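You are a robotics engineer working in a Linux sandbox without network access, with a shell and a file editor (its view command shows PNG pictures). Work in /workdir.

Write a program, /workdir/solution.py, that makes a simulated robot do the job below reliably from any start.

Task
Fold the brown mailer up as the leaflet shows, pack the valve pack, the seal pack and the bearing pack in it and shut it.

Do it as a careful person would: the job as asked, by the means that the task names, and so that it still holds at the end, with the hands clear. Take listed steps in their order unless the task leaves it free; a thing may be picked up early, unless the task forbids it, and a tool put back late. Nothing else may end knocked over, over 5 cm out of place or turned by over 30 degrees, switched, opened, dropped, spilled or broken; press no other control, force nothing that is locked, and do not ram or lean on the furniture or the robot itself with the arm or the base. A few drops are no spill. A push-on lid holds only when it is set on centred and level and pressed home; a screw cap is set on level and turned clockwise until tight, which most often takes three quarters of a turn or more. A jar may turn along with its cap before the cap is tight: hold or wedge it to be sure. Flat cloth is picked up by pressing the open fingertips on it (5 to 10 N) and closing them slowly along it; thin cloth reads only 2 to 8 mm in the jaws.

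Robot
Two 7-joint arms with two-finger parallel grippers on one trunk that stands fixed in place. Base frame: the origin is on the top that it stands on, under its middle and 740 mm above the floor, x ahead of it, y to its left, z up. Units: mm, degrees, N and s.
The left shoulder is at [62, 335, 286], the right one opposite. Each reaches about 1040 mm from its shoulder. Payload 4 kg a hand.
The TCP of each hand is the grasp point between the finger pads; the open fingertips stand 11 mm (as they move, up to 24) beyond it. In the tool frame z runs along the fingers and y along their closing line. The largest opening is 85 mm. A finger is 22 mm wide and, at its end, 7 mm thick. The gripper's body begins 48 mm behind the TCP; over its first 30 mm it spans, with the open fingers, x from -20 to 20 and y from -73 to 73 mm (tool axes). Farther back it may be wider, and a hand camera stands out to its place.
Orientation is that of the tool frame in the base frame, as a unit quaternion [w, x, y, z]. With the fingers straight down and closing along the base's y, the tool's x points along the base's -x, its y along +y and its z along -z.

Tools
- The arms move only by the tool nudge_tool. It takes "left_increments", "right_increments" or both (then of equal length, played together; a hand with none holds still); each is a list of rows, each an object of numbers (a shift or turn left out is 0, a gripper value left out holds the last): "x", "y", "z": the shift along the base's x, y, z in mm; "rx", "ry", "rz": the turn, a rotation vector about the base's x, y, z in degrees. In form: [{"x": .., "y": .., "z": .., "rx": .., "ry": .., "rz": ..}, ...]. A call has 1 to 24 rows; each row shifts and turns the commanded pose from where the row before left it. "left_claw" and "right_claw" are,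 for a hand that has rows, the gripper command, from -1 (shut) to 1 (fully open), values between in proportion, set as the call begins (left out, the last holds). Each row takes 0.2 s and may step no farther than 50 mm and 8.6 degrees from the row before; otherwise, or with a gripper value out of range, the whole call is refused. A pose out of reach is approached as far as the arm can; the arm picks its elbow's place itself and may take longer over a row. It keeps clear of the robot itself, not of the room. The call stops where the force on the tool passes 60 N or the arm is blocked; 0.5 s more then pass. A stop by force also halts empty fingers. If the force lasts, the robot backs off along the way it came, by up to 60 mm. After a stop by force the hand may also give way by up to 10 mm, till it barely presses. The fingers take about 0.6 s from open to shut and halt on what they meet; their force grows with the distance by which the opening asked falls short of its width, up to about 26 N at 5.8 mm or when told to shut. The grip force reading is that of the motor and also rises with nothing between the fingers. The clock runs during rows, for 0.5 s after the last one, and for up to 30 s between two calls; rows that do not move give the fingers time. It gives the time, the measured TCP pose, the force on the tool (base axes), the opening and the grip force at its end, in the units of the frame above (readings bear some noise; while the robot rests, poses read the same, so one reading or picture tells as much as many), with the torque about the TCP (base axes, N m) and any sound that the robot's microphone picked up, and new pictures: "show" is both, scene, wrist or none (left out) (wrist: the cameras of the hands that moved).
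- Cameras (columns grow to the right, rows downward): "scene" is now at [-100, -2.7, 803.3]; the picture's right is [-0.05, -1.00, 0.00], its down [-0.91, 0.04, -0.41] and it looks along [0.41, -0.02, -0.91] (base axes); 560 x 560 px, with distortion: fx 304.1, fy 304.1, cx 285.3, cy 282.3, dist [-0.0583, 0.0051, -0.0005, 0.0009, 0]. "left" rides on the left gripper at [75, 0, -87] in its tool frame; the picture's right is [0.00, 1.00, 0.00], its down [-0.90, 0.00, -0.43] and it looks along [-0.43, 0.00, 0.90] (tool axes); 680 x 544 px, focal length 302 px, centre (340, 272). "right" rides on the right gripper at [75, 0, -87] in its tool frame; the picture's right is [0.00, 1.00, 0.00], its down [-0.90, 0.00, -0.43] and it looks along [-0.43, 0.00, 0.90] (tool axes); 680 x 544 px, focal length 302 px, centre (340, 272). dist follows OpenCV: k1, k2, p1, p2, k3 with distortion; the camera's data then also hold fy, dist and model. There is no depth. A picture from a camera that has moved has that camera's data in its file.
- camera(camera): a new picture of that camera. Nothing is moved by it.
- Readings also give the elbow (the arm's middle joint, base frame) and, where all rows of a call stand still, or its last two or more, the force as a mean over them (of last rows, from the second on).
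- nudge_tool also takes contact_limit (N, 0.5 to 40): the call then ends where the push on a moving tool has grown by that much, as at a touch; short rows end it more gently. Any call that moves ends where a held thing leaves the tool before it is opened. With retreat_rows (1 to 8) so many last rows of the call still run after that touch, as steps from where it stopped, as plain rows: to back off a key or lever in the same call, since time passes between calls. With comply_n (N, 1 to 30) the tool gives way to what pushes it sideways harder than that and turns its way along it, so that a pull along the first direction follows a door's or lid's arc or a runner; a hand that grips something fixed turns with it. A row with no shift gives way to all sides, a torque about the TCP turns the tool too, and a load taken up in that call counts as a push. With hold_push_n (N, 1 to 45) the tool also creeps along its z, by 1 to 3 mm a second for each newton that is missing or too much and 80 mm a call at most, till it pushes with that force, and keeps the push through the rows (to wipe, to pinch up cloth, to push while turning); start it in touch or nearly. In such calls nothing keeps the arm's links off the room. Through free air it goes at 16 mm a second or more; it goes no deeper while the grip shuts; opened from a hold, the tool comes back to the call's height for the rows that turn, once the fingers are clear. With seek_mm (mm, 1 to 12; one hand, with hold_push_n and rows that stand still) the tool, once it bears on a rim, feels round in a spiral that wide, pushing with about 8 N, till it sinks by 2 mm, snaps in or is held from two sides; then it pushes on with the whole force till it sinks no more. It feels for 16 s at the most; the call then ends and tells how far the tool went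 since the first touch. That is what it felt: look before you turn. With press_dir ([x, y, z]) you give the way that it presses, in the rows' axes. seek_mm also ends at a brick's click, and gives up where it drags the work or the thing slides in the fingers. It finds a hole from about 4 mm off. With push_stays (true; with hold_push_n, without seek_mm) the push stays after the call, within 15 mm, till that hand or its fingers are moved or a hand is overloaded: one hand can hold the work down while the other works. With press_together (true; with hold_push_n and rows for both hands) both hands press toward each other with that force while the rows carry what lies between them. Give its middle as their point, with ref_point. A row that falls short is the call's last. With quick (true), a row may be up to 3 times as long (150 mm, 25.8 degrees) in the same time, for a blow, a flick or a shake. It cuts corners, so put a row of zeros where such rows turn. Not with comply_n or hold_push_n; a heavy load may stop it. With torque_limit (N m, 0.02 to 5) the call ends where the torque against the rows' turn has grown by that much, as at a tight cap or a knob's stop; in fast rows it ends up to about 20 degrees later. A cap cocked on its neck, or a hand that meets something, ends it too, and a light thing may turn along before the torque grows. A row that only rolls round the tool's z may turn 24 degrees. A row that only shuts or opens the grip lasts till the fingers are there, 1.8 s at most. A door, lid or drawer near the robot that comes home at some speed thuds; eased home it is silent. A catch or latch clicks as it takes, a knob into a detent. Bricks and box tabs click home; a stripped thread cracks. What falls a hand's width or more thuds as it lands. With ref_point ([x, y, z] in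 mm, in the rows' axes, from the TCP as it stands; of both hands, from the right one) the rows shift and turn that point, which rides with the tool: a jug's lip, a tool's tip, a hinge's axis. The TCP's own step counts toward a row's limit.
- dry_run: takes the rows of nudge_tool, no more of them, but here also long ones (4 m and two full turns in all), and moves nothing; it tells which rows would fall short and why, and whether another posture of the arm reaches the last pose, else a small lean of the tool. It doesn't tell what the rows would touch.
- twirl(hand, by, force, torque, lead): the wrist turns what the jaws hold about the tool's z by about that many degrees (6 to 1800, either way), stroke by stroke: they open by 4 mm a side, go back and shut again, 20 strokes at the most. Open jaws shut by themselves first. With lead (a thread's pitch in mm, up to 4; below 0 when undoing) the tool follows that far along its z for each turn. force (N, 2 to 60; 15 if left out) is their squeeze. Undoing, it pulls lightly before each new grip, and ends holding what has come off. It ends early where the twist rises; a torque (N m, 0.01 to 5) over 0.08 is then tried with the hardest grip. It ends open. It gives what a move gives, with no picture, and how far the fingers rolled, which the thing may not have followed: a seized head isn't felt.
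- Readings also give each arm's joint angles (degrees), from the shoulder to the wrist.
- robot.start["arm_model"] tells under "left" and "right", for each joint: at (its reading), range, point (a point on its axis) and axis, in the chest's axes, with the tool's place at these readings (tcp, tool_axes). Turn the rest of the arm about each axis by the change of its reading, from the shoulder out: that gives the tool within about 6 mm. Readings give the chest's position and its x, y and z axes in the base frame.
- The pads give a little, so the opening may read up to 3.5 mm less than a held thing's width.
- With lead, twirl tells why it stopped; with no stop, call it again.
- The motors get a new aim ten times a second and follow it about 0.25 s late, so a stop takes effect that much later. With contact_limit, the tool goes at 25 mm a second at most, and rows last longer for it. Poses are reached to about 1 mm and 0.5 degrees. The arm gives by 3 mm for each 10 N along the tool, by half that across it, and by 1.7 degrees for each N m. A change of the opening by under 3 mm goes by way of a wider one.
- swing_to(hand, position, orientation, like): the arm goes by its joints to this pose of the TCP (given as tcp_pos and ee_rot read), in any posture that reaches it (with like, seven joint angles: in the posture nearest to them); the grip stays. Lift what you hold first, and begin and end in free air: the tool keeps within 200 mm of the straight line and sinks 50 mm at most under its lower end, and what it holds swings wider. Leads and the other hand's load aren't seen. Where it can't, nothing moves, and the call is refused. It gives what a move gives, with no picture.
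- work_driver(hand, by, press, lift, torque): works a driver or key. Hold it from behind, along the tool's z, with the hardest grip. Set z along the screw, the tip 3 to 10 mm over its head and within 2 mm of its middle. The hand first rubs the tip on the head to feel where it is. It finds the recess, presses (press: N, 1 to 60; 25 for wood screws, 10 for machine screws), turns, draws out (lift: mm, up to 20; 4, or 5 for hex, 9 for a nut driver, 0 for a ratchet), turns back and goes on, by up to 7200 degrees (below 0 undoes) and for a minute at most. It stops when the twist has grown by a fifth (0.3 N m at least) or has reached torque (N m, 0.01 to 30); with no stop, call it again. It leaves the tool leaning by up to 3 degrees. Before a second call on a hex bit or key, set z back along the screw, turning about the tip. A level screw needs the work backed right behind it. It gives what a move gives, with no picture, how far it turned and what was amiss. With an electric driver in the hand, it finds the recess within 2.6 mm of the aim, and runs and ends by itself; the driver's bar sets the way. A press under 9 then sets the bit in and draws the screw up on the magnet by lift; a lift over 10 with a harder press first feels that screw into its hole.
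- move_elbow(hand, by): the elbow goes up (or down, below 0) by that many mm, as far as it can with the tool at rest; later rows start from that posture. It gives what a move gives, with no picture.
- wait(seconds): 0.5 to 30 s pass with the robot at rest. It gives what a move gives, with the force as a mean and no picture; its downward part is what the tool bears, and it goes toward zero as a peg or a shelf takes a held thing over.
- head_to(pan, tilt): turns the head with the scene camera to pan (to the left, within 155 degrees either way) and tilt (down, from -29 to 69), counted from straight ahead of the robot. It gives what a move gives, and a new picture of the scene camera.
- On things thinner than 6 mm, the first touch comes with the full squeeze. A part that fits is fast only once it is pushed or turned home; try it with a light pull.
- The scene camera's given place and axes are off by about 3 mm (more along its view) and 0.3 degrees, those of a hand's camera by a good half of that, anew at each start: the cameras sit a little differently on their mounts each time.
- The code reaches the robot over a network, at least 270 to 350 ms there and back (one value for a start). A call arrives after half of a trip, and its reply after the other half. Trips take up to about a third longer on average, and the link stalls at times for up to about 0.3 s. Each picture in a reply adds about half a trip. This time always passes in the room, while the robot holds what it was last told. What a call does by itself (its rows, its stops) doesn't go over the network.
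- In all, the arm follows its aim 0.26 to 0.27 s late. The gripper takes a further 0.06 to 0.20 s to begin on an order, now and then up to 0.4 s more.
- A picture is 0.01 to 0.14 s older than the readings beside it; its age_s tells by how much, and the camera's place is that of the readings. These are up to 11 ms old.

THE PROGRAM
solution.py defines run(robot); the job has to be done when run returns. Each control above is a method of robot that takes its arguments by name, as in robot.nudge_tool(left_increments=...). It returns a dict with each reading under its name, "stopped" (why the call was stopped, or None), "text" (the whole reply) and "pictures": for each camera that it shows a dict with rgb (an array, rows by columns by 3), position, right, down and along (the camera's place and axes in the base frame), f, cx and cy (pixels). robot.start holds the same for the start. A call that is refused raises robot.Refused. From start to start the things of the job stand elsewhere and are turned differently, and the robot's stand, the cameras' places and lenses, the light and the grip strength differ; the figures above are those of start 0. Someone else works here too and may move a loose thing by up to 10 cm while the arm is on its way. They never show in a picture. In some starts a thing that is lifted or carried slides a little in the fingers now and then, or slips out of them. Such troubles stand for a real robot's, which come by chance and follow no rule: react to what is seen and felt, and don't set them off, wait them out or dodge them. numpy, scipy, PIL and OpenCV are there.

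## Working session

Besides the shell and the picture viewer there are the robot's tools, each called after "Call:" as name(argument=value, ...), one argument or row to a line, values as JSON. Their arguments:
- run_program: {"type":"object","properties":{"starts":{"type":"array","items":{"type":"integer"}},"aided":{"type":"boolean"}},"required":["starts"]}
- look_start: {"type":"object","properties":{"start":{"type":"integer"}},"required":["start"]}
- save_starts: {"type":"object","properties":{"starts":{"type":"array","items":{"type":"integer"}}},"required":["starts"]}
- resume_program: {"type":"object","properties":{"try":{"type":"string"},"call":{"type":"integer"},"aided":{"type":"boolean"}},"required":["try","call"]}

Start 0 reads:
time_s: 0.0
left_tcp_pos: [455.7, 61.2, 276.0]
left_ee_rot: [0.0, 0.0, 1.0, 0.0]
left_contact_force: [0.1, 0.1, -0.5]
left_torque: [0.03, 0.0, -0.02]
left_gripper_width: 84.9
left_gripper_force: 0.1
left_joint angles: [21.8, 26.0, -19.1, 80.2, 8.5, 75.2, 138.7]
left_elbow: [233.3, 269.3, 664.0]
right_tcp_pos: [429.7, -332.7, 271.7]
right_ee_rot: [0.001, 0.0, 1.0, 0.0]
right_contact_force: [0.5, 0.3, 0.2]
right_torque: [0.01, 0.01, 0.0]
right_gripper_width: 85.2
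right_gripper_force: 0.1
right_joint angles: [-127.9, -46.1, -77.0, 99.9, -44.7, 92.3, -125.9]
right_elbow: [241.4, -81.0, 575.3]
chest position: [-0.0, -0.0, 285.9]
chest axes: [[1.0, -0.0002, 0.0], [0.0002, 1.0, 0.0], [0.0, 0.0, 1.0]]
head pan, tilt: [-2.6, 65.5]
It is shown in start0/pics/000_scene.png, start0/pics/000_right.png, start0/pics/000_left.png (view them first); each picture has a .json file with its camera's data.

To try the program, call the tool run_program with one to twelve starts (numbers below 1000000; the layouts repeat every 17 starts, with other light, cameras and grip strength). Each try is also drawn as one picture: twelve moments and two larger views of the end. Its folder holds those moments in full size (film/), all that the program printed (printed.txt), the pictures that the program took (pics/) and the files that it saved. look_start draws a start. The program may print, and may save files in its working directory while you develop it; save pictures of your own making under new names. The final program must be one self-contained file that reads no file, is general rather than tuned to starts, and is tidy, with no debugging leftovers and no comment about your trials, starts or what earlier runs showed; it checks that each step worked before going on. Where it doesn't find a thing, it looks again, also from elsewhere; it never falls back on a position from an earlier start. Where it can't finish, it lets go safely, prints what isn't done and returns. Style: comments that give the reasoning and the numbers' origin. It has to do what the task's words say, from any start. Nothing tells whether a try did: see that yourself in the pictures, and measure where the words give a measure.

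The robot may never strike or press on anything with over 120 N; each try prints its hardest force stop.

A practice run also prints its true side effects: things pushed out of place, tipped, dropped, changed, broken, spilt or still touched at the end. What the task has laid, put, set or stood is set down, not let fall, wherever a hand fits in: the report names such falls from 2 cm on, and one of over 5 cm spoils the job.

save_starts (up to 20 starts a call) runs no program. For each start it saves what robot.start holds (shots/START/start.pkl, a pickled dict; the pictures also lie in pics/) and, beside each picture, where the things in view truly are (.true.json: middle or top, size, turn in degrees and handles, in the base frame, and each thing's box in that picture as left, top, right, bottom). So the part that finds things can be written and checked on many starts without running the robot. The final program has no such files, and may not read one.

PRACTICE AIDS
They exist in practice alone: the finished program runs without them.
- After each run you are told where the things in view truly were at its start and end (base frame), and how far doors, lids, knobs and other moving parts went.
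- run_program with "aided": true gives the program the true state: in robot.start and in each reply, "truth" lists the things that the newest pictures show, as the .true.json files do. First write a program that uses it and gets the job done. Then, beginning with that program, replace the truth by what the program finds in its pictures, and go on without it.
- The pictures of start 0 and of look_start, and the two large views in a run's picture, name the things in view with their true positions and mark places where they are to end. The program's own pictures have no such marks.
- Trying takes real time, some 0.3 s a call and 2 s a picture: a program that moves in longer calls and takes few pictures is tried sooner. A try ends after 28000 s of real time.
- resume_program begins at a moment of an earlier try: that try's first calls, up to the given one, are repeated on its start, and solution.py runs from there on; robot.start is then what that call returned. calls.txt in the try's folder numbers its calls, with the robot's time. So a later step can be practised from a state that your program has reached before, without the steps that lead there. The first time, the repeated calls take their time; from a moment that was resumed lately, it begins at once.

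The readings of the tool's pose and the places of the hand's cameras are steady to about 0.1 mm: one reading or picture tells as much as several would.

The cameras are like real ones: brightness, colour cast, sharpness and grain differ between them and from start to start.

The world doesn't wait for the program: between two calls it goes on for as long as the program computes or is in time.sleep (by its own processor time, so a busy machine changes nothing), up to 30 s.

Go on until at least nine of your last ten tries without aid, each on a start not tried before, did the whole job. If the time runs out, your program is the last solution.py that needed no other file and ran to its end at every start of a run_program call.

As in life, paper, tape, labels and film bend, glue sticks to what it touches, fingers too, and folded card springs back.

```bash
cd /workdir; ls -laR . | head -60; nproc; free -g; python3 -c "import numpy, scipy, cv2, PIL; print(numpy.__version__, scipy.__version__, cv2.__version__, PIL.__version__)"; python3 --version
```

```text
.:
total 16
drwxr-xr-x  4 agent agent 4096 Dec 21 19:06 .
drwxr-xr-x 22 root  root  4096 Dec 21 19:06 ..
drwxr-xr-x  2 agent agent 4096 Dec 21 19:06 pics
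drwxr-xr-x  3 agent agent 4096 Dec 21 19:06 start0

./pics:
total 8
drwxr-xr-x 2 agent agent 4096 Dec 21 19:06 .
drwxr-xr-x 4 agent agent 4096 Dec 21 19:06 ..

./start0:
total 12
drwxr-xr-x 3 agent agent 4096 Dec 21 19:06 .
drwxr-xr-x 4 agent agent 4096 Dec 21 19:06 ..
drwxr-xr-x 2 agent agent 4096 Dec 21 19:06 pics

./start0/pics:
total 1248
drwxr-xr-x 2 agent agent   4096 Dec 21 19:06 .
drwxr-xr-x 3 agent agent   4096 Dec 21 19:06 ..
-rw-r--r-- 1 agent agent    192 Jan  1  1970 000_left.json
-rw-r--r-- 1 agent agent 410104 Jan  1  1970 000_left.png
-rw-r--r-- 1 agent agent    193 Jan  1  1970 000_right.json
-rw-r--r-- 1 agent agent 410489 Jan  1  1970 000_right.png
-rw-r--r-- 1 agent agent    272 Jan  1  1970 000_scene.json
-rw-r--r-- 1 agent agent 428046 Jan  1  1970 000_scene.png
2
               total        used        free      shared  buff/cache   available
Mem:               3           0           3           0           0           3
Swap:              0           0           0
2.3.5 1.16.1 4.12.0 12.3.0
Python 3.13.15
```

View /workdir/start0/pics/000_scene.png

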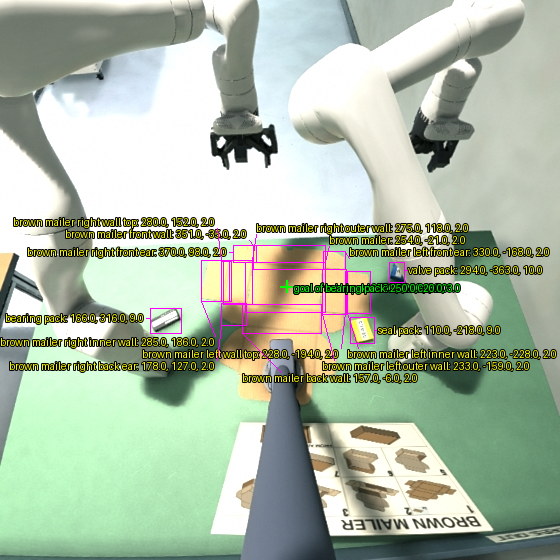

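View /workdir/start0/pics/000_right.png

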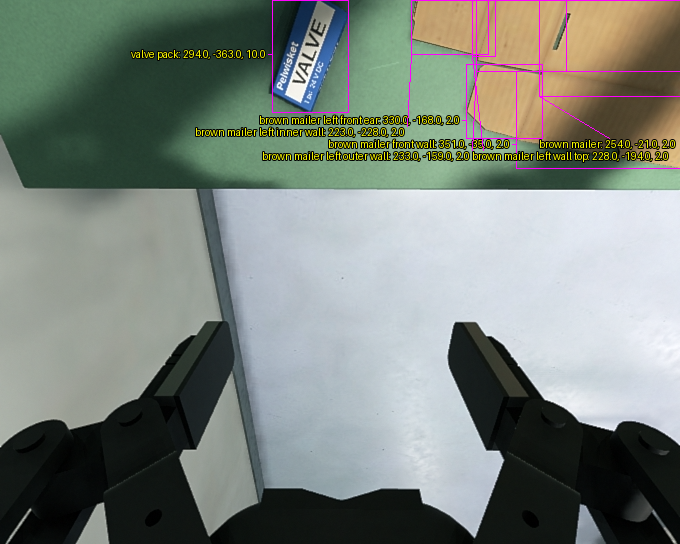

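View /workdir/start0/pics/000_left.png

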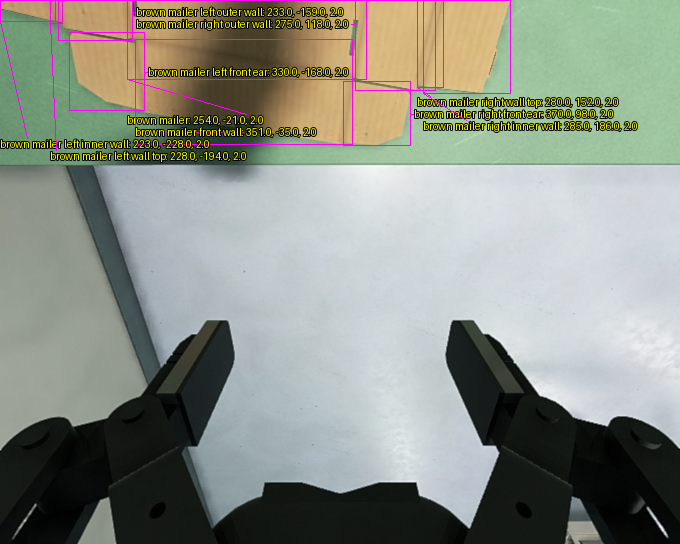

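Call:
save_starts(
  starts=[0,1,2,3,4,5,6,7,8,9,10,11,12,13,14,15,16],
)

```text
shots/0: start.pkl, pics/000_scene.true.json, pics/000_right.true.json, pics/000_left.true.json
shots/1: start.pkl, pics/000_scene.true.json, pics/000_right.true.json, pics/000_left.true.json
shots/2: start.pkl, pics/000_scene.true.json, pics/000_right.true.json, pics/000_left.true.json
shots/3: start.pkl, pics/000_scene.true.json, pics/000_right.true.json, pics/000_left.true.json
shots/4: start.pkl, pics/000_scene.true.json, pics/000_right.true.json, pics/000_left.true.json
shots/5: start.pkl, pics/000_scene.true.json, pics/000_right.true.json, pics/000_left.true.json
shots/6: start.pkl, pics/000_scene.true.json, pics/000_right.true.json, pics/000_left.true.json
shots/7: start.pkl, pics/000_scene.true.json, pics/000_right.true.json, pics/000_left.true.json
shots/8: start.pkl, pics/000_scene.true.json, pics/000_right.true.json, pics/000_left.true.json
shots/9: start.pkl, pics/000_scene.true.json, pics/000_right.true.json, pics/000_left.true.json
shots/10: start.pkl, pics/000_scene.true.json, pics/000_right.true.json, pics/000_left.true.json
shots/11: start.pkl, pics/000_scene.true.json, pics/000_right.true.json, pics/000_left.true.json
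shots/12: start.pkl, pics/000_scene.true.json, pics/000_right.true.json, pics/000_left.true.json
shots/13: start.pkl, pics/000_scene.true.json, pics/000_right.true.json, pics/000_left.true.json
shots/14: start.pkl, pics/000_scene.true.json, pics/000_right.true.json, pics/000_left.true.json
shots/15: start.pkl, pics/000_scene.true.json, pics/000_right.true.json, pics/000_left.true.json
shots/16: start.pkl, pics/000_scene.true.json, pics/000_right.true.json, pics/000_left.true.json
```

```bash
cd /workdir; cat start0/pics/*.json; ls -R . | head -80
```

```text
{"position": [380.9, 61.9, 363.6], "right": [-0.0004, 1.0, 0.0014], "down": [0.9028, -0.0002, 0.4299], "along": [0.4299, 0.0015, -0.9028], "f": 302.5, "cx": 340.0, "cy": 272.0, "age_s": 0.035}{"position": [356.4, -332.1, 358.4], "right": [-0.0019, 1.0, 0.0008], "down": [0.9025, 0.0013, 0.4308], "along": [0.4307, 0.0016, -0.9025], "f": 302.5, "cx": 340.0, "cy": 272.0, "age_s": 0.032}{"position": [-100.0, -2.7, 803.3], "right": [-0.0457, -0.999, 0.0], "down": [-0.9089, 0.0416, -0.415], "along": [0.4145, -0.019, -0.9098], "f": 304.1, "cx": 285.3, "cy": 282.3, "fy": 304.1, "dist": [-0.0583, 0.0051, -0.0005, 0.0009, 0], "model": "radial", "age_s": 0.024}.:
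pics
shots
start0

./pics:

./shots:
0
1
10
11
12
13
14
15
16
2
3
4
5
6
7
8
9

./shots/0:
pics
start.pkl

./shots/0/pics:
000_left.json
000_left.png
000_left.true.json
000_right.json
000_right.png
000_right.true.json
000_scene.json
000_scene.png
000_scene.true.json

./shots/1:
pics
start.pkl

./shots/1/pics:
000_left.json
000_left.png
000_left.true.json
000_right.json
000_right.png
000_right.true.json
000_scene.json
000_scene.png
000_scene.true.json

./shots/10:
pics
start.pkl

./shots/10/pics:
000_left.json
000_left.png
000_left.true.json
000_right.json
000_right.png
000_right.true.json
000_scene.json
000_scene.png
000_scene.true.json

./shots/11:
pics
start.pkl

./shots/11/pics:
000_left.json
000_left.png
000_left.true.json
000_right.json
```

```bash
cd /workdir; cat shots/0/pics/000_scene.true.json; echo; python3 -c "
import pickle
s=pickle.load(open('shots/0/start.pkl','rb'))
for k,v in s.items():
    if k=='pictures':
        for c,p in v.items(): print(c,{a:(b if a!='rgb' else b.shape) for a,b in p.items()})
    else: print(k,':',v)
"
```

```text
{"time_s": 0.0, "things": [{"name": "brown mailer", "centre": [254.0, -21.0, 2.0], "size": [216.0, 133.0, 3.0], "yaw": 81.0, "tilt": 0, "foot_top_z": [0.0, 3.0], "box": [245, 262, 325, 312]}, {"name": "valve pack", "centre": [294.0, -363.0, 10.0], "size": [85.0, 40.0, 20.0], "yaw": 155.0, "tilt": 0, "foot_top_z": [0.0, 20.0], "box": [389, 262, 404, 282]}, {"name": "brown mailer inside", "top": [250.0, -20.0, 3.0], "size": [172.0, 106.0], "yaw": 81.0}, {"name": "seal pack", "centre": [110.0, -218.0, 9.0], "size": [60.0, 45.0, 17.0], "yaw": 10.0, "tilt": 0, "foot_top_z": [0.0, 17.0], "box": [350, 317, 374, 343]}, {"name": "bearing pack", "centre": [166.0, 316.0, 9.0], "size": [75.0, 35.0, 17.0], "yaw": 117.0, "tilt": 0, "foot_top_z":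 [0.0, 17.0], "box": [150, 308, 181, 333]}, {"name": "brown mailer right front ear", "centre": [370.0, 98.0, 2.0], "handles": [[369.0, 123.0, 2.0]], "moves": "turns", "axis": [0.99, -0.15, 0.0], "pivot": [367.0, 68.0, 2.0], "now": -0.0, "shut_open": [90.0, 0.0], "box": [233, 245, 256, 262]}, {"name": "brown mailer front wall", "centre": [351.0, -35.0, 2.0], "moves": "turns", "axis": [-0.15, -0.99, 0.0], "pivot": [320.0, -31.0, 2.0], "now": 0.0, "shut_open": [90.0, 0.0], "box": [253, 245, 325, 269]}, {"name": "brown mailer left front ear", "centre": [330.0, -168.0, 2.0], "handles": [[322.0, -192.0, 2.0]], "moves": "turns", "axis": [-0.99, 0.15, 0.0], "pivot": [336.0, -139.0, 2.0], "now": -0.0, "shut_open": [90.0, 0.0], "box": [323, 251, 345, 269]}, {"name": "brown mailer right outer wall", "centre": [275.0, 118.0, 2.0], "moves": "turns", "axis": [0.99, -0.15, 0.0], "pivot": [270.0, 86.0, 2.0], "now": 0.0, "shut_open": [90.0, 0.0], "box": [223, 260, 252, 304]}, {"name": "brown mailer right wall top", "centre": [280.0, 152.0, 2.0], "moves": "turns", "axis": [0.99, -0.15, 0.0], "pivot": [279.0, 149.0, 2.0], "now": 0.0, "shut_open": [90.0, 0.0], "box": [221, 261, 231, 301]}, {"name": "brown mailer right inner wall", "centre": [285.0, 186.0, 2.0], "handles": [[288.0, 209.0, 2.0]], "moves": "turns", "axis": [0.99, -0.15, 0.0], "pivot": [280.0, 155.0, 2.0], "now": 0.0, "shut_open": [90.0, 0.0], "box": [201, 260, 229, 301]}, {"name": "brown mailer left inner wall", "centre": [223.0, -228.0, 2.0], "handles": [[220.0, -251.0, 2.0]], "moves": "turns", "axis": [-0.99, 0.15, 0.0], "pivot": [228.0, -197.0, 2.0], "now": 0.0, "shut_open": [90.0, 0.0], "box": [347, 271, 370, 313]}, {"name": "brown mailer left wall top", "centre": [228.0, -194.0, 2.0], "moves": "turns", "axis": [-0.99, 0.15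, 0.0], "pivot": [229.0, -190.0, 2.0], "now": 0.0, "shut_open": [90.0, 0.0], "box": [345, 271, 347, 312]}, {"name": "brown mailer left outer wall", "centre": [233.0, -159.0, 2.0], "moves": "turns", "axis": [-0.99, 0.15, 0.0], "pivot": [238.0, -128.0, 2.0], "now": 0.0, "shut_open": [90.0, 0.0], "box": [322, 269, 346, 314]}, {"name": "brown mailer right back ear", "centre": [178.0, 127.0, 2.0], "handles": [[186.0, 151.0, 2.0]], "moves": "turns", "axis": [0.99, -0.15, 0.0], "pivot": [172.0, 98.0, 2.0], "now": 0.0, "shut_open": [90.0, 0.0], "box": [221, 303, 246, 325]}, {"name": "brown mailer back wall", "centre": [157.0, -6.0, 2.0], "moves": "turns", "axis": [0.15, 0.99, 0.0], "pivot": [188.0, -11.0, 2.0], "now": -0.0, "shut_open": [90.0, 0.0], "box": [242, 304, 321, 333]}]}
stopped : None
text : time_s: 0.0
left_tcp_pos: [455.7, 61.2, 276.0]
left_ee_rot: [0.0, 0.0, 1.0, 0.0]
left_contact_force: [0.1, 0.1, -0.5]
left_torque: [0.03, 0.0, -0.02]
left_gripper_width: 84.9
left_gripper_force: 0.1
left_joint angles: [21.8, 26.0, -19.1, 80.2, 8.5, 75.2, 138.7]
left_elbow: [233.3, 269.3, 664.0]
right_tcp_pos: [429.7, -332.7, 271.7]
right_ee_rot: [0.001, 0.0, 1.0, 0.0]
right_contact_force: [0.5, 0.3, 0.2]
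right_torque: [0.01, 0.01, 0.0]
right_gripper_width: 85.2
right_gripper_force: 0.1
right_joint angles: [-127.9, -46.1, -77.0, 99.9, -44.7, 92.3, -125.9]
right_elbow: [241.4, -81.0, 575.3]
chest position: [-0.0, -0.0, 285.9]
chest axes: [[1.0, -0.0002, 0.0], [0.0002, 1.0, 0.0], [0.0, 0.0, 1.0]]
head pan, tilt: [-2.6, 65.5]
time_s : 0.0
left_tcp_pos : [455.7, 61.2, 276.0]
left_ee_rot : [0.0, 0.0, 1.0, 0.0]
left_contact_force : [0.1, 0.1, -0.5]
left_torque : [0.03, 0.0, -0.02]
left_gripper_width : 84.9
left_gripper_force : 0.1
left_joint angles : [21.8, 26.0, -19.1, 80.2, 8.5, 75.2, 138.7]
left_elbow : [233.3, 269.3, 664.0]
right_tcp_pos : [429.7, -332.7, 271.7]
right_ee_rot : [0.001, 0.0, 1.0, 0.0]
right_contact_force : [0.5, 0.3, 0.2]
right_torque : [0.01, 0.01, 0.0]
right_gripper_width : 85.2
right_gripper_force : 0.1
right_joint angles : [-127.9, -46.1, -77.0, 99.9, -44.7, 92.3, -125.9]
right_elbow : [241.4, -81.0, 575.3]
chest position : [-0.0, -0.0, 285.9]
chest axes : [[1.0, -0.0002, 0.0], [0.0002, 1.0, 0.0], [0.0, 0.0, 1.0]]
head pan, tilt : [-2.6, 65.5]
scene {'position': array([-100. ,   -2.7,  803.3]), 'right': array([-0.0457, -0.999 ,  0.    ]), 'down': array([-0.9089,  0.0416, -0.415 ]), 'along': array([ 0.4145, -0.019 , -0.9098]), 'f': 304.1, 'cx': 285.3, 'cy': 282.3, 'fy': 304.1, 'dist': array([-0.0583,  0.0051, -0.0005,  0.0009,  0.    ]), 'model': 'radial', 'age_s': 0.024, 'rgb': (560, 560, 3)}
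right {'position': array([ 356.4, -332.1,  358.4]), 'right': array([-1.9e-03,  1.0e+00,  8.0e-04]), 'down': array([0.9025, 0.0013, 0.4308]), 'along': array([ 0.4307,  0.0016, -0.9025]), 'f': 302.5, 'cx': 340.0, 'cy': 272.0, 'age_s': 0.032, 'rgb': (544, 680, 3)}
left {'position': array([380.9,  61.9, 363.6]), 'right': array([-4.0e-04,  1.0e+00,  1.4e-03]), 'down': array([ 9.028e-01, -2.000e-04,  4.299e-01]), 'along': array([ 0.4299,  0.0015, -0.9028]), 'f': 302.5, 'cx': 340.0, 'cy': 272.0, 'age_s': 0.035, 'rgb': (544, 680, 3)}
arm_model : {'left': {'at': [21.85, 26.01, -19.11, 80.22, 8.54, 75.18, 138.68], 'range': [[-175.0, 175.0], [-126.0, 126.0], [-175.0, 175.0], [2.0, 145.0], [-175.0, 175.0], [-117.0, 117.0], [-175.0, 175.0]], 'point': [[60.0, 330.0, -128.3], [62.0, 335.0, 0.0], [150.0, 306.6, 189.1], [231.6, 267.4, 379.1], [379.0, 129.4, 326.7], [455.7, 61.6, 299.7], [455.6, 61.5, 132.2]], 'axis': [[0.0, 0.0, -1.0], [0.3721, 0.9282, 0.0], [0.407, -0.1632, 0.8987], [0.6247, 0.7676, -0.1435], [0.7259, -0.6385, -0.2556], [0.6605, 0.7508, 0.0], [0.0002, -0.0001, -1.0]], 'slides': [False, False, False, False, False, False, False], 'tcp': [455.7, 61.4, -9.8], 'tool_axes': [[-1.0, 0.0003, -0.0002], [0.0003, 1.0, -0.0001], [0.0002, -0.0001, -1.0]]}, 'right': {'at': [-127.92, -46.11, -77.02, 99.87, -44.7, 92.27, -125.94], 'range': [[-175.0, 175.0], [-126.0, 126.0], [-175.0, 175.0], [2.0, 145.0], [-175.0, 175.0], [-117.0, 117.0], [-175.0, 175.0]], 'point': [[60.0, -330.0, -128.3], [55.8, -326.7, 0.0], [143.9, -203.2, 145.9], [240.8, -81.0, 287.3], [367.0, -247.0, 291.3], [429.4, -332.6, 295.6], [429.7, -332.5, 128.1]], 'axis': [[0.0, 0.0, 1.0], [0.7889, -0.6145, 0.0], [-0.4429, -0.5686, -0.6933], [0.5923, 0.3949, -0.7023], [-0.5872, 0.8084, -0.0407], [0.8091, 0.5877, 0.0008], [-0.0012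, 0.0004, 1.0]], 'slides': [False, False, False, False, False, False, False], 'tcp': [429.9, -332.6, -13.9], 'tool_axes': [[-1.0, -0.001, -0.0012], [-0.001, 1.0, -0.0004], [0.0012, -0.0004, -1.0]]}}
```

```bash
cd /workdir; python3 -c "
from PIL import Image
ims=[Image.open(f'shots/{i}/pics/000_scene.png') for i in range(17)]
for n,(a,b) in enumerate([(0,6),(6,12),(12,17)]):
    W=Image.new('RGB',(560*3,560*2))
    for k,i in enumerate(range(a,b)): W.paste(ims[i],((k%3)*560,(k//3)*560))
    W.save(f'pics/m{n}.png')
"
```

```text
(no output)
```

View /workdir/pics/m0.png

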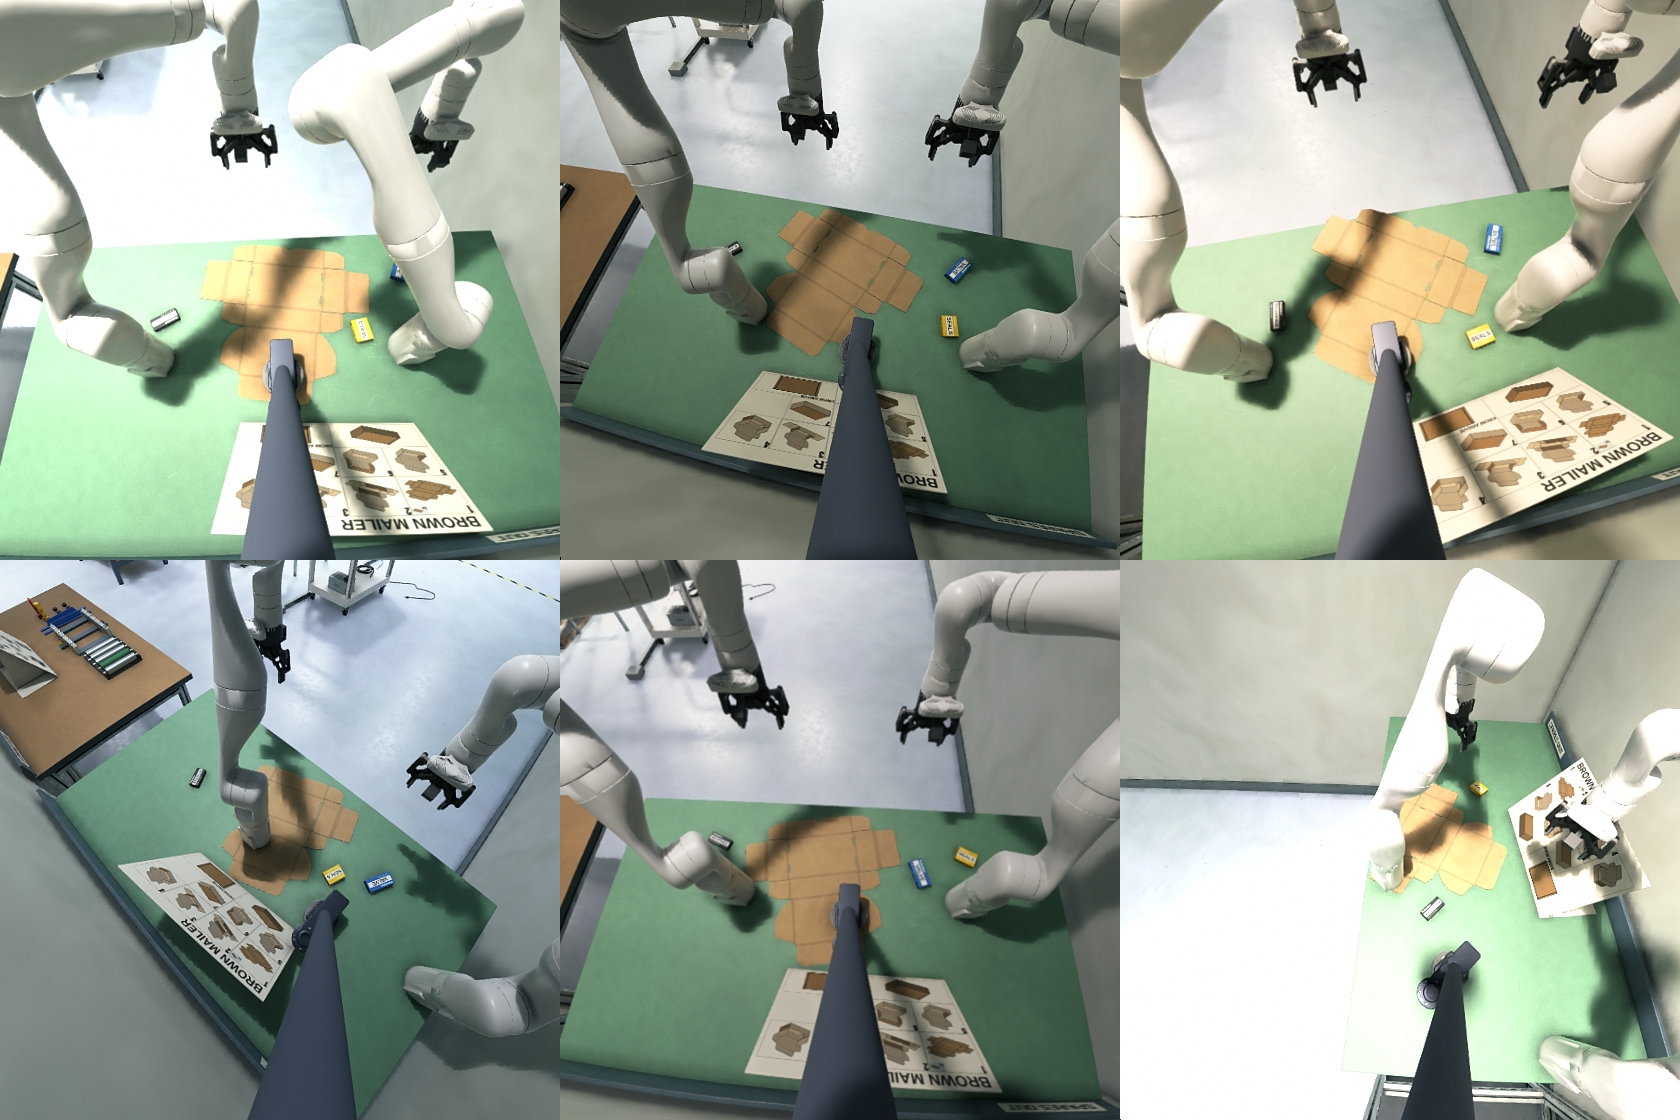

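View /workdir/pics/m1.png

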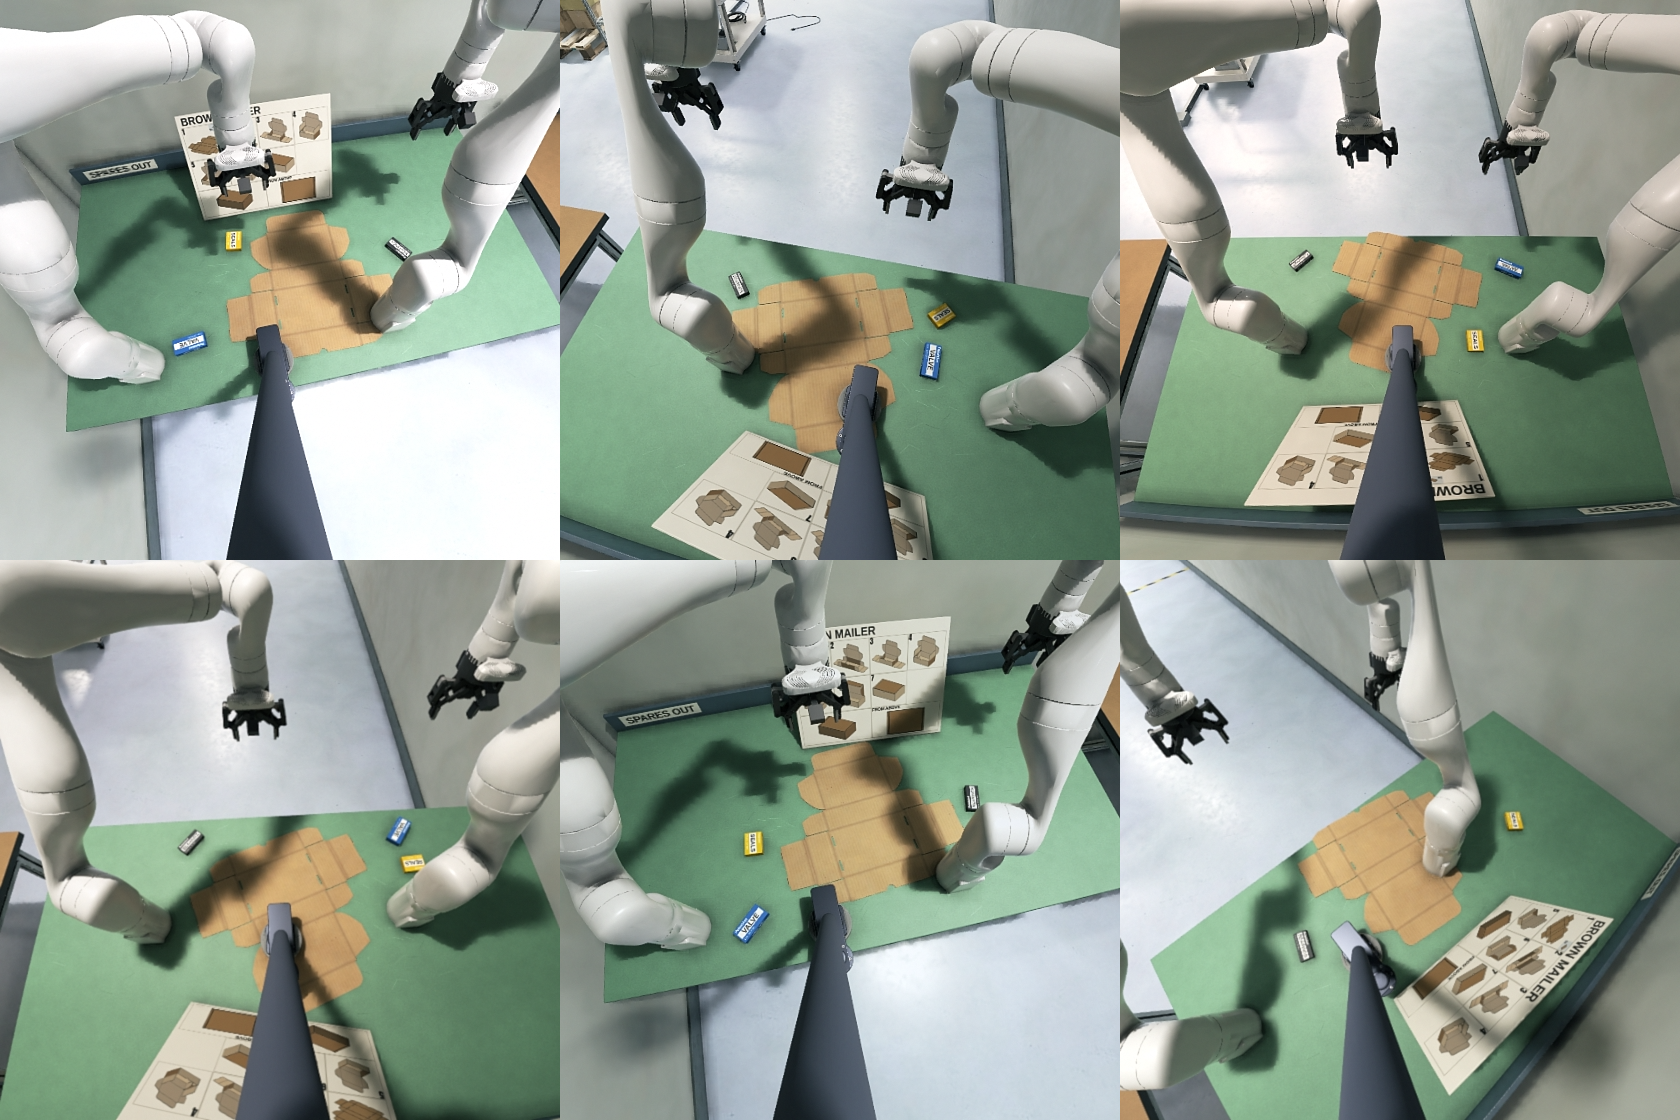

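```bash
cd /workdir; python3 -c "
import json,pickle
for i in range(17):
    T={}
    for c in ['scene','left','right']:
        for t in json.load(open(f'shots/{i}/pics/000_{c}.true.json'))['things']: T[t['name']]=t
    s=pickle.load(open(f'shots/{i}/start.pkl','rb'))
    print(i,s['left_tcp_pos'],s['right_tcp_pos'],s['head pan, tilt'],s['pictures']['scene']['position'])
    for n,t in T.items():
        if 'size' in t: print('   ',n,t.get('centre',t.get('top')),t['size'],t['yaw'])
    print('   ',[n.replace('brown mailer ','') for n,t in T.items() if 'size' not in t and ('lid' in n or 'flap' in n or 'tuck' in n)])
"
```

```text
0 [455.7, 61.2, 276.0] [429.7, -332.7, 271.7] [-2.6, 65.5] [-100.    -2.7  803.3]
    brown mailer [254.0, -21.0, 2.0] [216.0, 133.0, 3.0] 81.0
    valve pack [294.0, -363.0, 10.0] [85.0, 40.0, 20.0] 155.0
    brown mailer inside [250.0, -20.0, 3.0] [172.0, 106.0] 81.0
    seal pack [110.0, -218.0, 9.0] [60.0, 45.0, 17.0] 10.0
    bearing pack [166.0, 316.0, 9.0] [75.0, 35.0, 17.0] 117.0
    []
1 [492.5, 229.4, 240.3] [440.9, -130.4, 308.6] [11.4, 68.8] [-105.1   11.1  799.9]
    brown mailer [286.0, 82.0, 2.0] [216.0, 133.0, 3.0] 69.0
    valve pack [309.0, -263.0, 10.0] [85.0, 40.0, 20.0] 145.0
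    brown mailer inside [282.0, 84.0, 3.0] [172.0, 106.0] 69.0
    seal pack [124.0, -247.0, 9.0] [60.0, 45.0, 17.0] -170.0
    bearing pack [226.0, 462.0, 9.0] [75.0, 35.0, 17.0] -44.0
    []
2 [543.3, 16.9, 299.6] [424.4, -466.1, 322.1] [-11.1, 68.8] [-105.1  -10.7  800. ]
    brown mailer [258.0, -68.0, 2.0] [216.0, 133.0, 3.0] 55.0
    valve pack [274.0, -342.0, 10.0] [85.0, 40.0, 20.0] -24.0
    brown mailer inside [255.0, -65.0, 3.0] [172.0, 106.0] 55.0
    seal pack [16.0, -231.0, 9.0] [60.0, 45.0, 17.0] -80.0
    bearing pack [165.0, 264.0, 9.0] [75.0, 35.0, 17.0] 178.0
    []
3 [418.5, 608.6, 257.6] [376.0, 12.1, 254.5] [43.3, 68.8] [-119.3   38.4  800. ]
    brown mailer [221.0, 333.0, 2.0] [216.0, 133.0, 3.0] 111.0
    valve pack [210.0, -64.0, 10.0] [85.0, 40.0, 20.0] 154.0
    brown mailer inside [218.0, 331.0, 3.0] [172.0, 106.0] 111.0
    seal pack [130.0, 55.0, 9.0] [60.0, 45.0, 17.0] 161.0
    bearing pack [66.0, 654.0, 9.0] [75.0, 35.0, 17.0] 27.0
    ['left lid wing']
4 [396.5, 232.5, 323.9] [428.1, -167.4, 258.0] [2.9, 66.7] [-101.5    3.   802. ]
    brown mailer [187.0, 92.0, 2.0] [216.0, 133.0, 3.0] 100.0
    valve pack [141.0, -209.0, 10.0] [85.0, 40.0, 20.0] -161.0
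    brown mailer inside [183.0, 92.0, 3.0] [172.0, 106.0] 100.0
    seal pack [201.0, -358.0, 9.0] [60.0, 45.0, 17.0] -116.0
    bearing pack [213.0, 423.0, 9.0] [75.0, 35.0, 17.0] -112.0
    []
5 [432.4, 454.1, 278.2] [375.8, 18.5, 274.6] [48.4, 60.5] [-116.1   49.4  808.7]
    brown mailer [253.0, 398.0, 2.0] [216.0, 133.0, 3.0] -160.0
    valve pack [508.0, 626.0, 10.0] [85.0, 40.0, 20.0] -87.0
    brown mailer inside [254.0, 394.0, 3.0] [172.0, 106.0] -160.0
    seal pack [574.0, 382.0, 9.0] [60.0, 45.0, 17.0] -91.0
    bearing pack [90.0, 158.0, 9.0] [75.0, 35.0, 17.0] 1.0
    leaflet [526.0, 15.0, 133.0] [420.0, 193.0, 265.0] -129.0
    ['tuck flap', 'lid', 'left lid wing']
6 [376.0, -11.2, 239.5] [430.7, -491.8, 270.5] [-11.4, 67.6] [-103.8  -11.3  801.1]
    brown mailer [128.0, -138.0, 2.0] [216.0, 133.0, 3.0] -92.0
    valve pack [91.0, 211.0, 10.0] [85.0, 40.0, 20.0] 97.0
    brown mailer inside [132.0, -139.0, 3.0] [172.0, 106.0] -92.0
    seal pack [377.0, 52.0, 9.0] [60.0, 45.0, 17.0] 171.0
    bearing pack [250.0, -430.0, 9.0] [75.0, 35.0, 17.0] 32.0
    leaflet [572.0, -74.0, 133.0] [420.0, 193.0, 265.0] -90.0
    ['left lid wing', 'tuck flap', 'lid', 'right lid wing']
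7 [495.9, 491.2, 338.0] [375.2, -28.0, 277.9] [12.0, 62.0] [-97.   13.4 807.1]
    brown mailer [198.0, 139.0, 2.0] [216.0, 133.0, 3.0] 110.0
    valve pack [143.0, -157.0, 10.0] [85.0, 40.0, 20.0] 176.0
    brown mailer inside [194.0, 137.0, 3.0] [172.0, 106.0] 110.0
    seal pack [272.0, -175.0, 9.0] [60.0, 45.0, 17.0] 134.0
    bearing pack [249.0, 392.0, 9.0] [75.0, 35.0, 17.0] -139.0
    ['left lid wing']
8 [452.3, 83.1, 292.0] [468.9, -274.6, 253.2] [-0.5, 66.5] [-1.012e+02 -6.000e-01  8.022e+02]
    brown mailer [278.0, -13.0, 2.0] [216.0, 133.0, 3.0] 74.0
    valve pack [287.0, -348.0, 10.0] [85.0, 40.0, 20.0] -115.0
    brown mailer inside [274.0, -12.0, 3.0] [172.0, 106.0] 74.0
    seal pack [51.0, -211.0, 9.0] [60.0, 45.0, 17.0] 180.0
    bearing pack [319.0, 338.0, 9.0] [75.0, 35.0, 17.0] -44.0
    []
9 [458.7, 32.3, 245.0] [441.3, -427.8, 306.3] [-3.9, 64.6] [-99.   -4.1 804.2]
    brown mailer [157.0, -6.0, 2.0] [216.0, 133.0, 3.0] 109.0
    valve pack [289.0, -363.0, 10.0] [85.0, 40.0, 20.0] 142.0
    brown mailer inside [153.0, -7.0, 3.0] [172.0, 106.0] 109.0
    seal pack [184.0, -382.0, 9.0] [60.0, 45.0, 17.0] 93.0
    bearing pack [291.0, 244.0, 9.0] [75.0, 35.0, 17.0] -39.0
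    []
10 [372.9, -50.0, 277.5] [474.7, -583.9, 235.6] [-12.0, 68.8] [-105.3  -11.6  800. ]
    brown mailer [185.0, -153.0, 2.0] [216.0, 133.0, 3.0] -85.0
    valve pack [43.0, 184.0, 10.0] [85.0, 40.0, 20.0] -47.0
    brown mailer inside [189.0, -153.0, 3.0] [172.0, 106.0] -85.0
    seal pack [245.0, 156.0, 9.0] [60.0, 45.0, 17.0] 175.0
    bearing pack [254.0, -447.0, 9.0] [75.0, 35.0, 17.0] -15.0
    leaflet [602.0, -231.0, 133.0] [420.0, 193.0, 265.0] -93.0
    ['left lid wing', 'lid', 'tuck flap', 'right lid wing']
11 [543.1, -16.3, 313.9] [455.6, -490.2, 237.2] [-42.0, 64.5] [-114.4  -41.   804.3]
    brown mailer [233.0, -239.0, 2.0] [216.0, 133.0, 3.0] 81.0
    valve pack [247.0, -588.0, 10.0] [85.0, 40.0, 20.0] -51.0
    brown mailer inside [229.0, -238.0, 3.0] [172.0, 106.0] 81.0
    seal pack [-7.0, -600.0, 9.0] [60.0, 45.0, 17.0] 140.0
    bearing pack [121.0, 103.0, 9.0] [75.0, 35.0, 17.0] 162.0
    []
12 [542.1, -36.5, 310.0] [439.7, -447.3, 280.0] [-14.4, 68.8] [-105.8  -13.9  800. ]
    brown mailer [265.0, -62.0, 2.0] [216.0, 133.0, 3.0] 105.0
    valve pack [279.0, -392.0, 10.0] [85.0, 40.0, 20.0] 102.0
    brown mailer inside [262.0, -63.0, 3.0] [172.0, 106.0] 105.0
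    seal pack [171.0, -310.0, 9.0] [60.0, 45.0, 17.0] 112.0
    bearing pack [71.0, 183.0, 9.0] [75.0, 35.0, 17.0] 96.0
    []
13 [441.7, 609.0, 263.5] [376.0, 8.2, 247.4] [34.6, 55.0] [-100.6   40.9  815.4]
    brown mailer [244.0, 449.0, 2.0] [216.0, 133.0, 3.0] -147.0
    valve pack [528.0, 603.0, 10.0] [85.0, 40.0, 20.0] -179.0
    brown mailer inside [246.0, 446.0, 3.0] [172.0, 106.0] -147.0
    seal pack [533.0, 455.0, 9.0] [60.0, 45.0, 17.0] 157.0
    bearing pack [167.0, 127.0, 9.0] [75.0, 35.0, 17.0] -71.0
    leaflet [591.0, 112.0, 133.0] [420.0, 193.0, 265.0] -123.0
    ['tuck flap', 'right lid wing', 'left lid wing', 'lid']
14 [539.5, -65.4, 317.0] [445.2, -606.6, 284.6] [-9.4, 67.4] [-103.1   -9.4  801.3]
    brown mailer [245.0, -114.0, 2.0] [216.0, 133.0, 3.0] 55.0
    valve pack [237.0, -383.0, 10.0] [85.0, 40.0, 20.0] 180.0
    brown mailer inside [241.0, -112.0, 3.0] [172.0, 106.0] 55.0
    seal pack [339.0, -372.0, 9.0] [60.0, 45.0, 17.0] -25.0
    bearing pack [117.0, 215.0, 9.0] [75.0, 35.0, 17.0] 73.0
    []
15 [442.8, 535.3, 325.5] [375.4, 23.6, 335.2] [26.6, 68.6] [-109.8   25.1  800.1]
    brown mailer [289.0, 193.0, 2.0] [216.0, 133.0, 3.0] 108.0
    valve pack [64.0, -148.0, 10.0] [85.0, 40.0, 20.0] 146.0
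    brown mailer inside [285.0, 192.0, 3.0] [172.0, 106.0] 108.0
    seal pack [316.0, -118.0, 9.0] [60.0, 45.0, 17.0] -1.0
    bearing pack [224.0, 497.0, 9.0] [75.0, 35.0, 17.0] 122.0
    ['left lid wing']
16 [374.4, -34.0, 275.5] [357.6, -555.0, 241.6] [-39.5, 67.4] [-115.5  -36.7  801.3]
    brown mailer [249.0, -282.0, 2.0] [216.0, 133.0, 3.0] 110.0
    valve pack [200.0, -694.0, 10.0] [85.0, 40.0, 20.0] 46.0
    brown mailer inside [245.0, -284.0, 3.0] [172.0, 106.0] 110.0
    seal pack [29.0, -637.0, 9.0] [60.0, 45.0, 17.0] 75.0
    bearing pack [257.0, 51.0, 9.0] [75.0, 35.0, 17.0] 77.0
    ['left lid wing']
```

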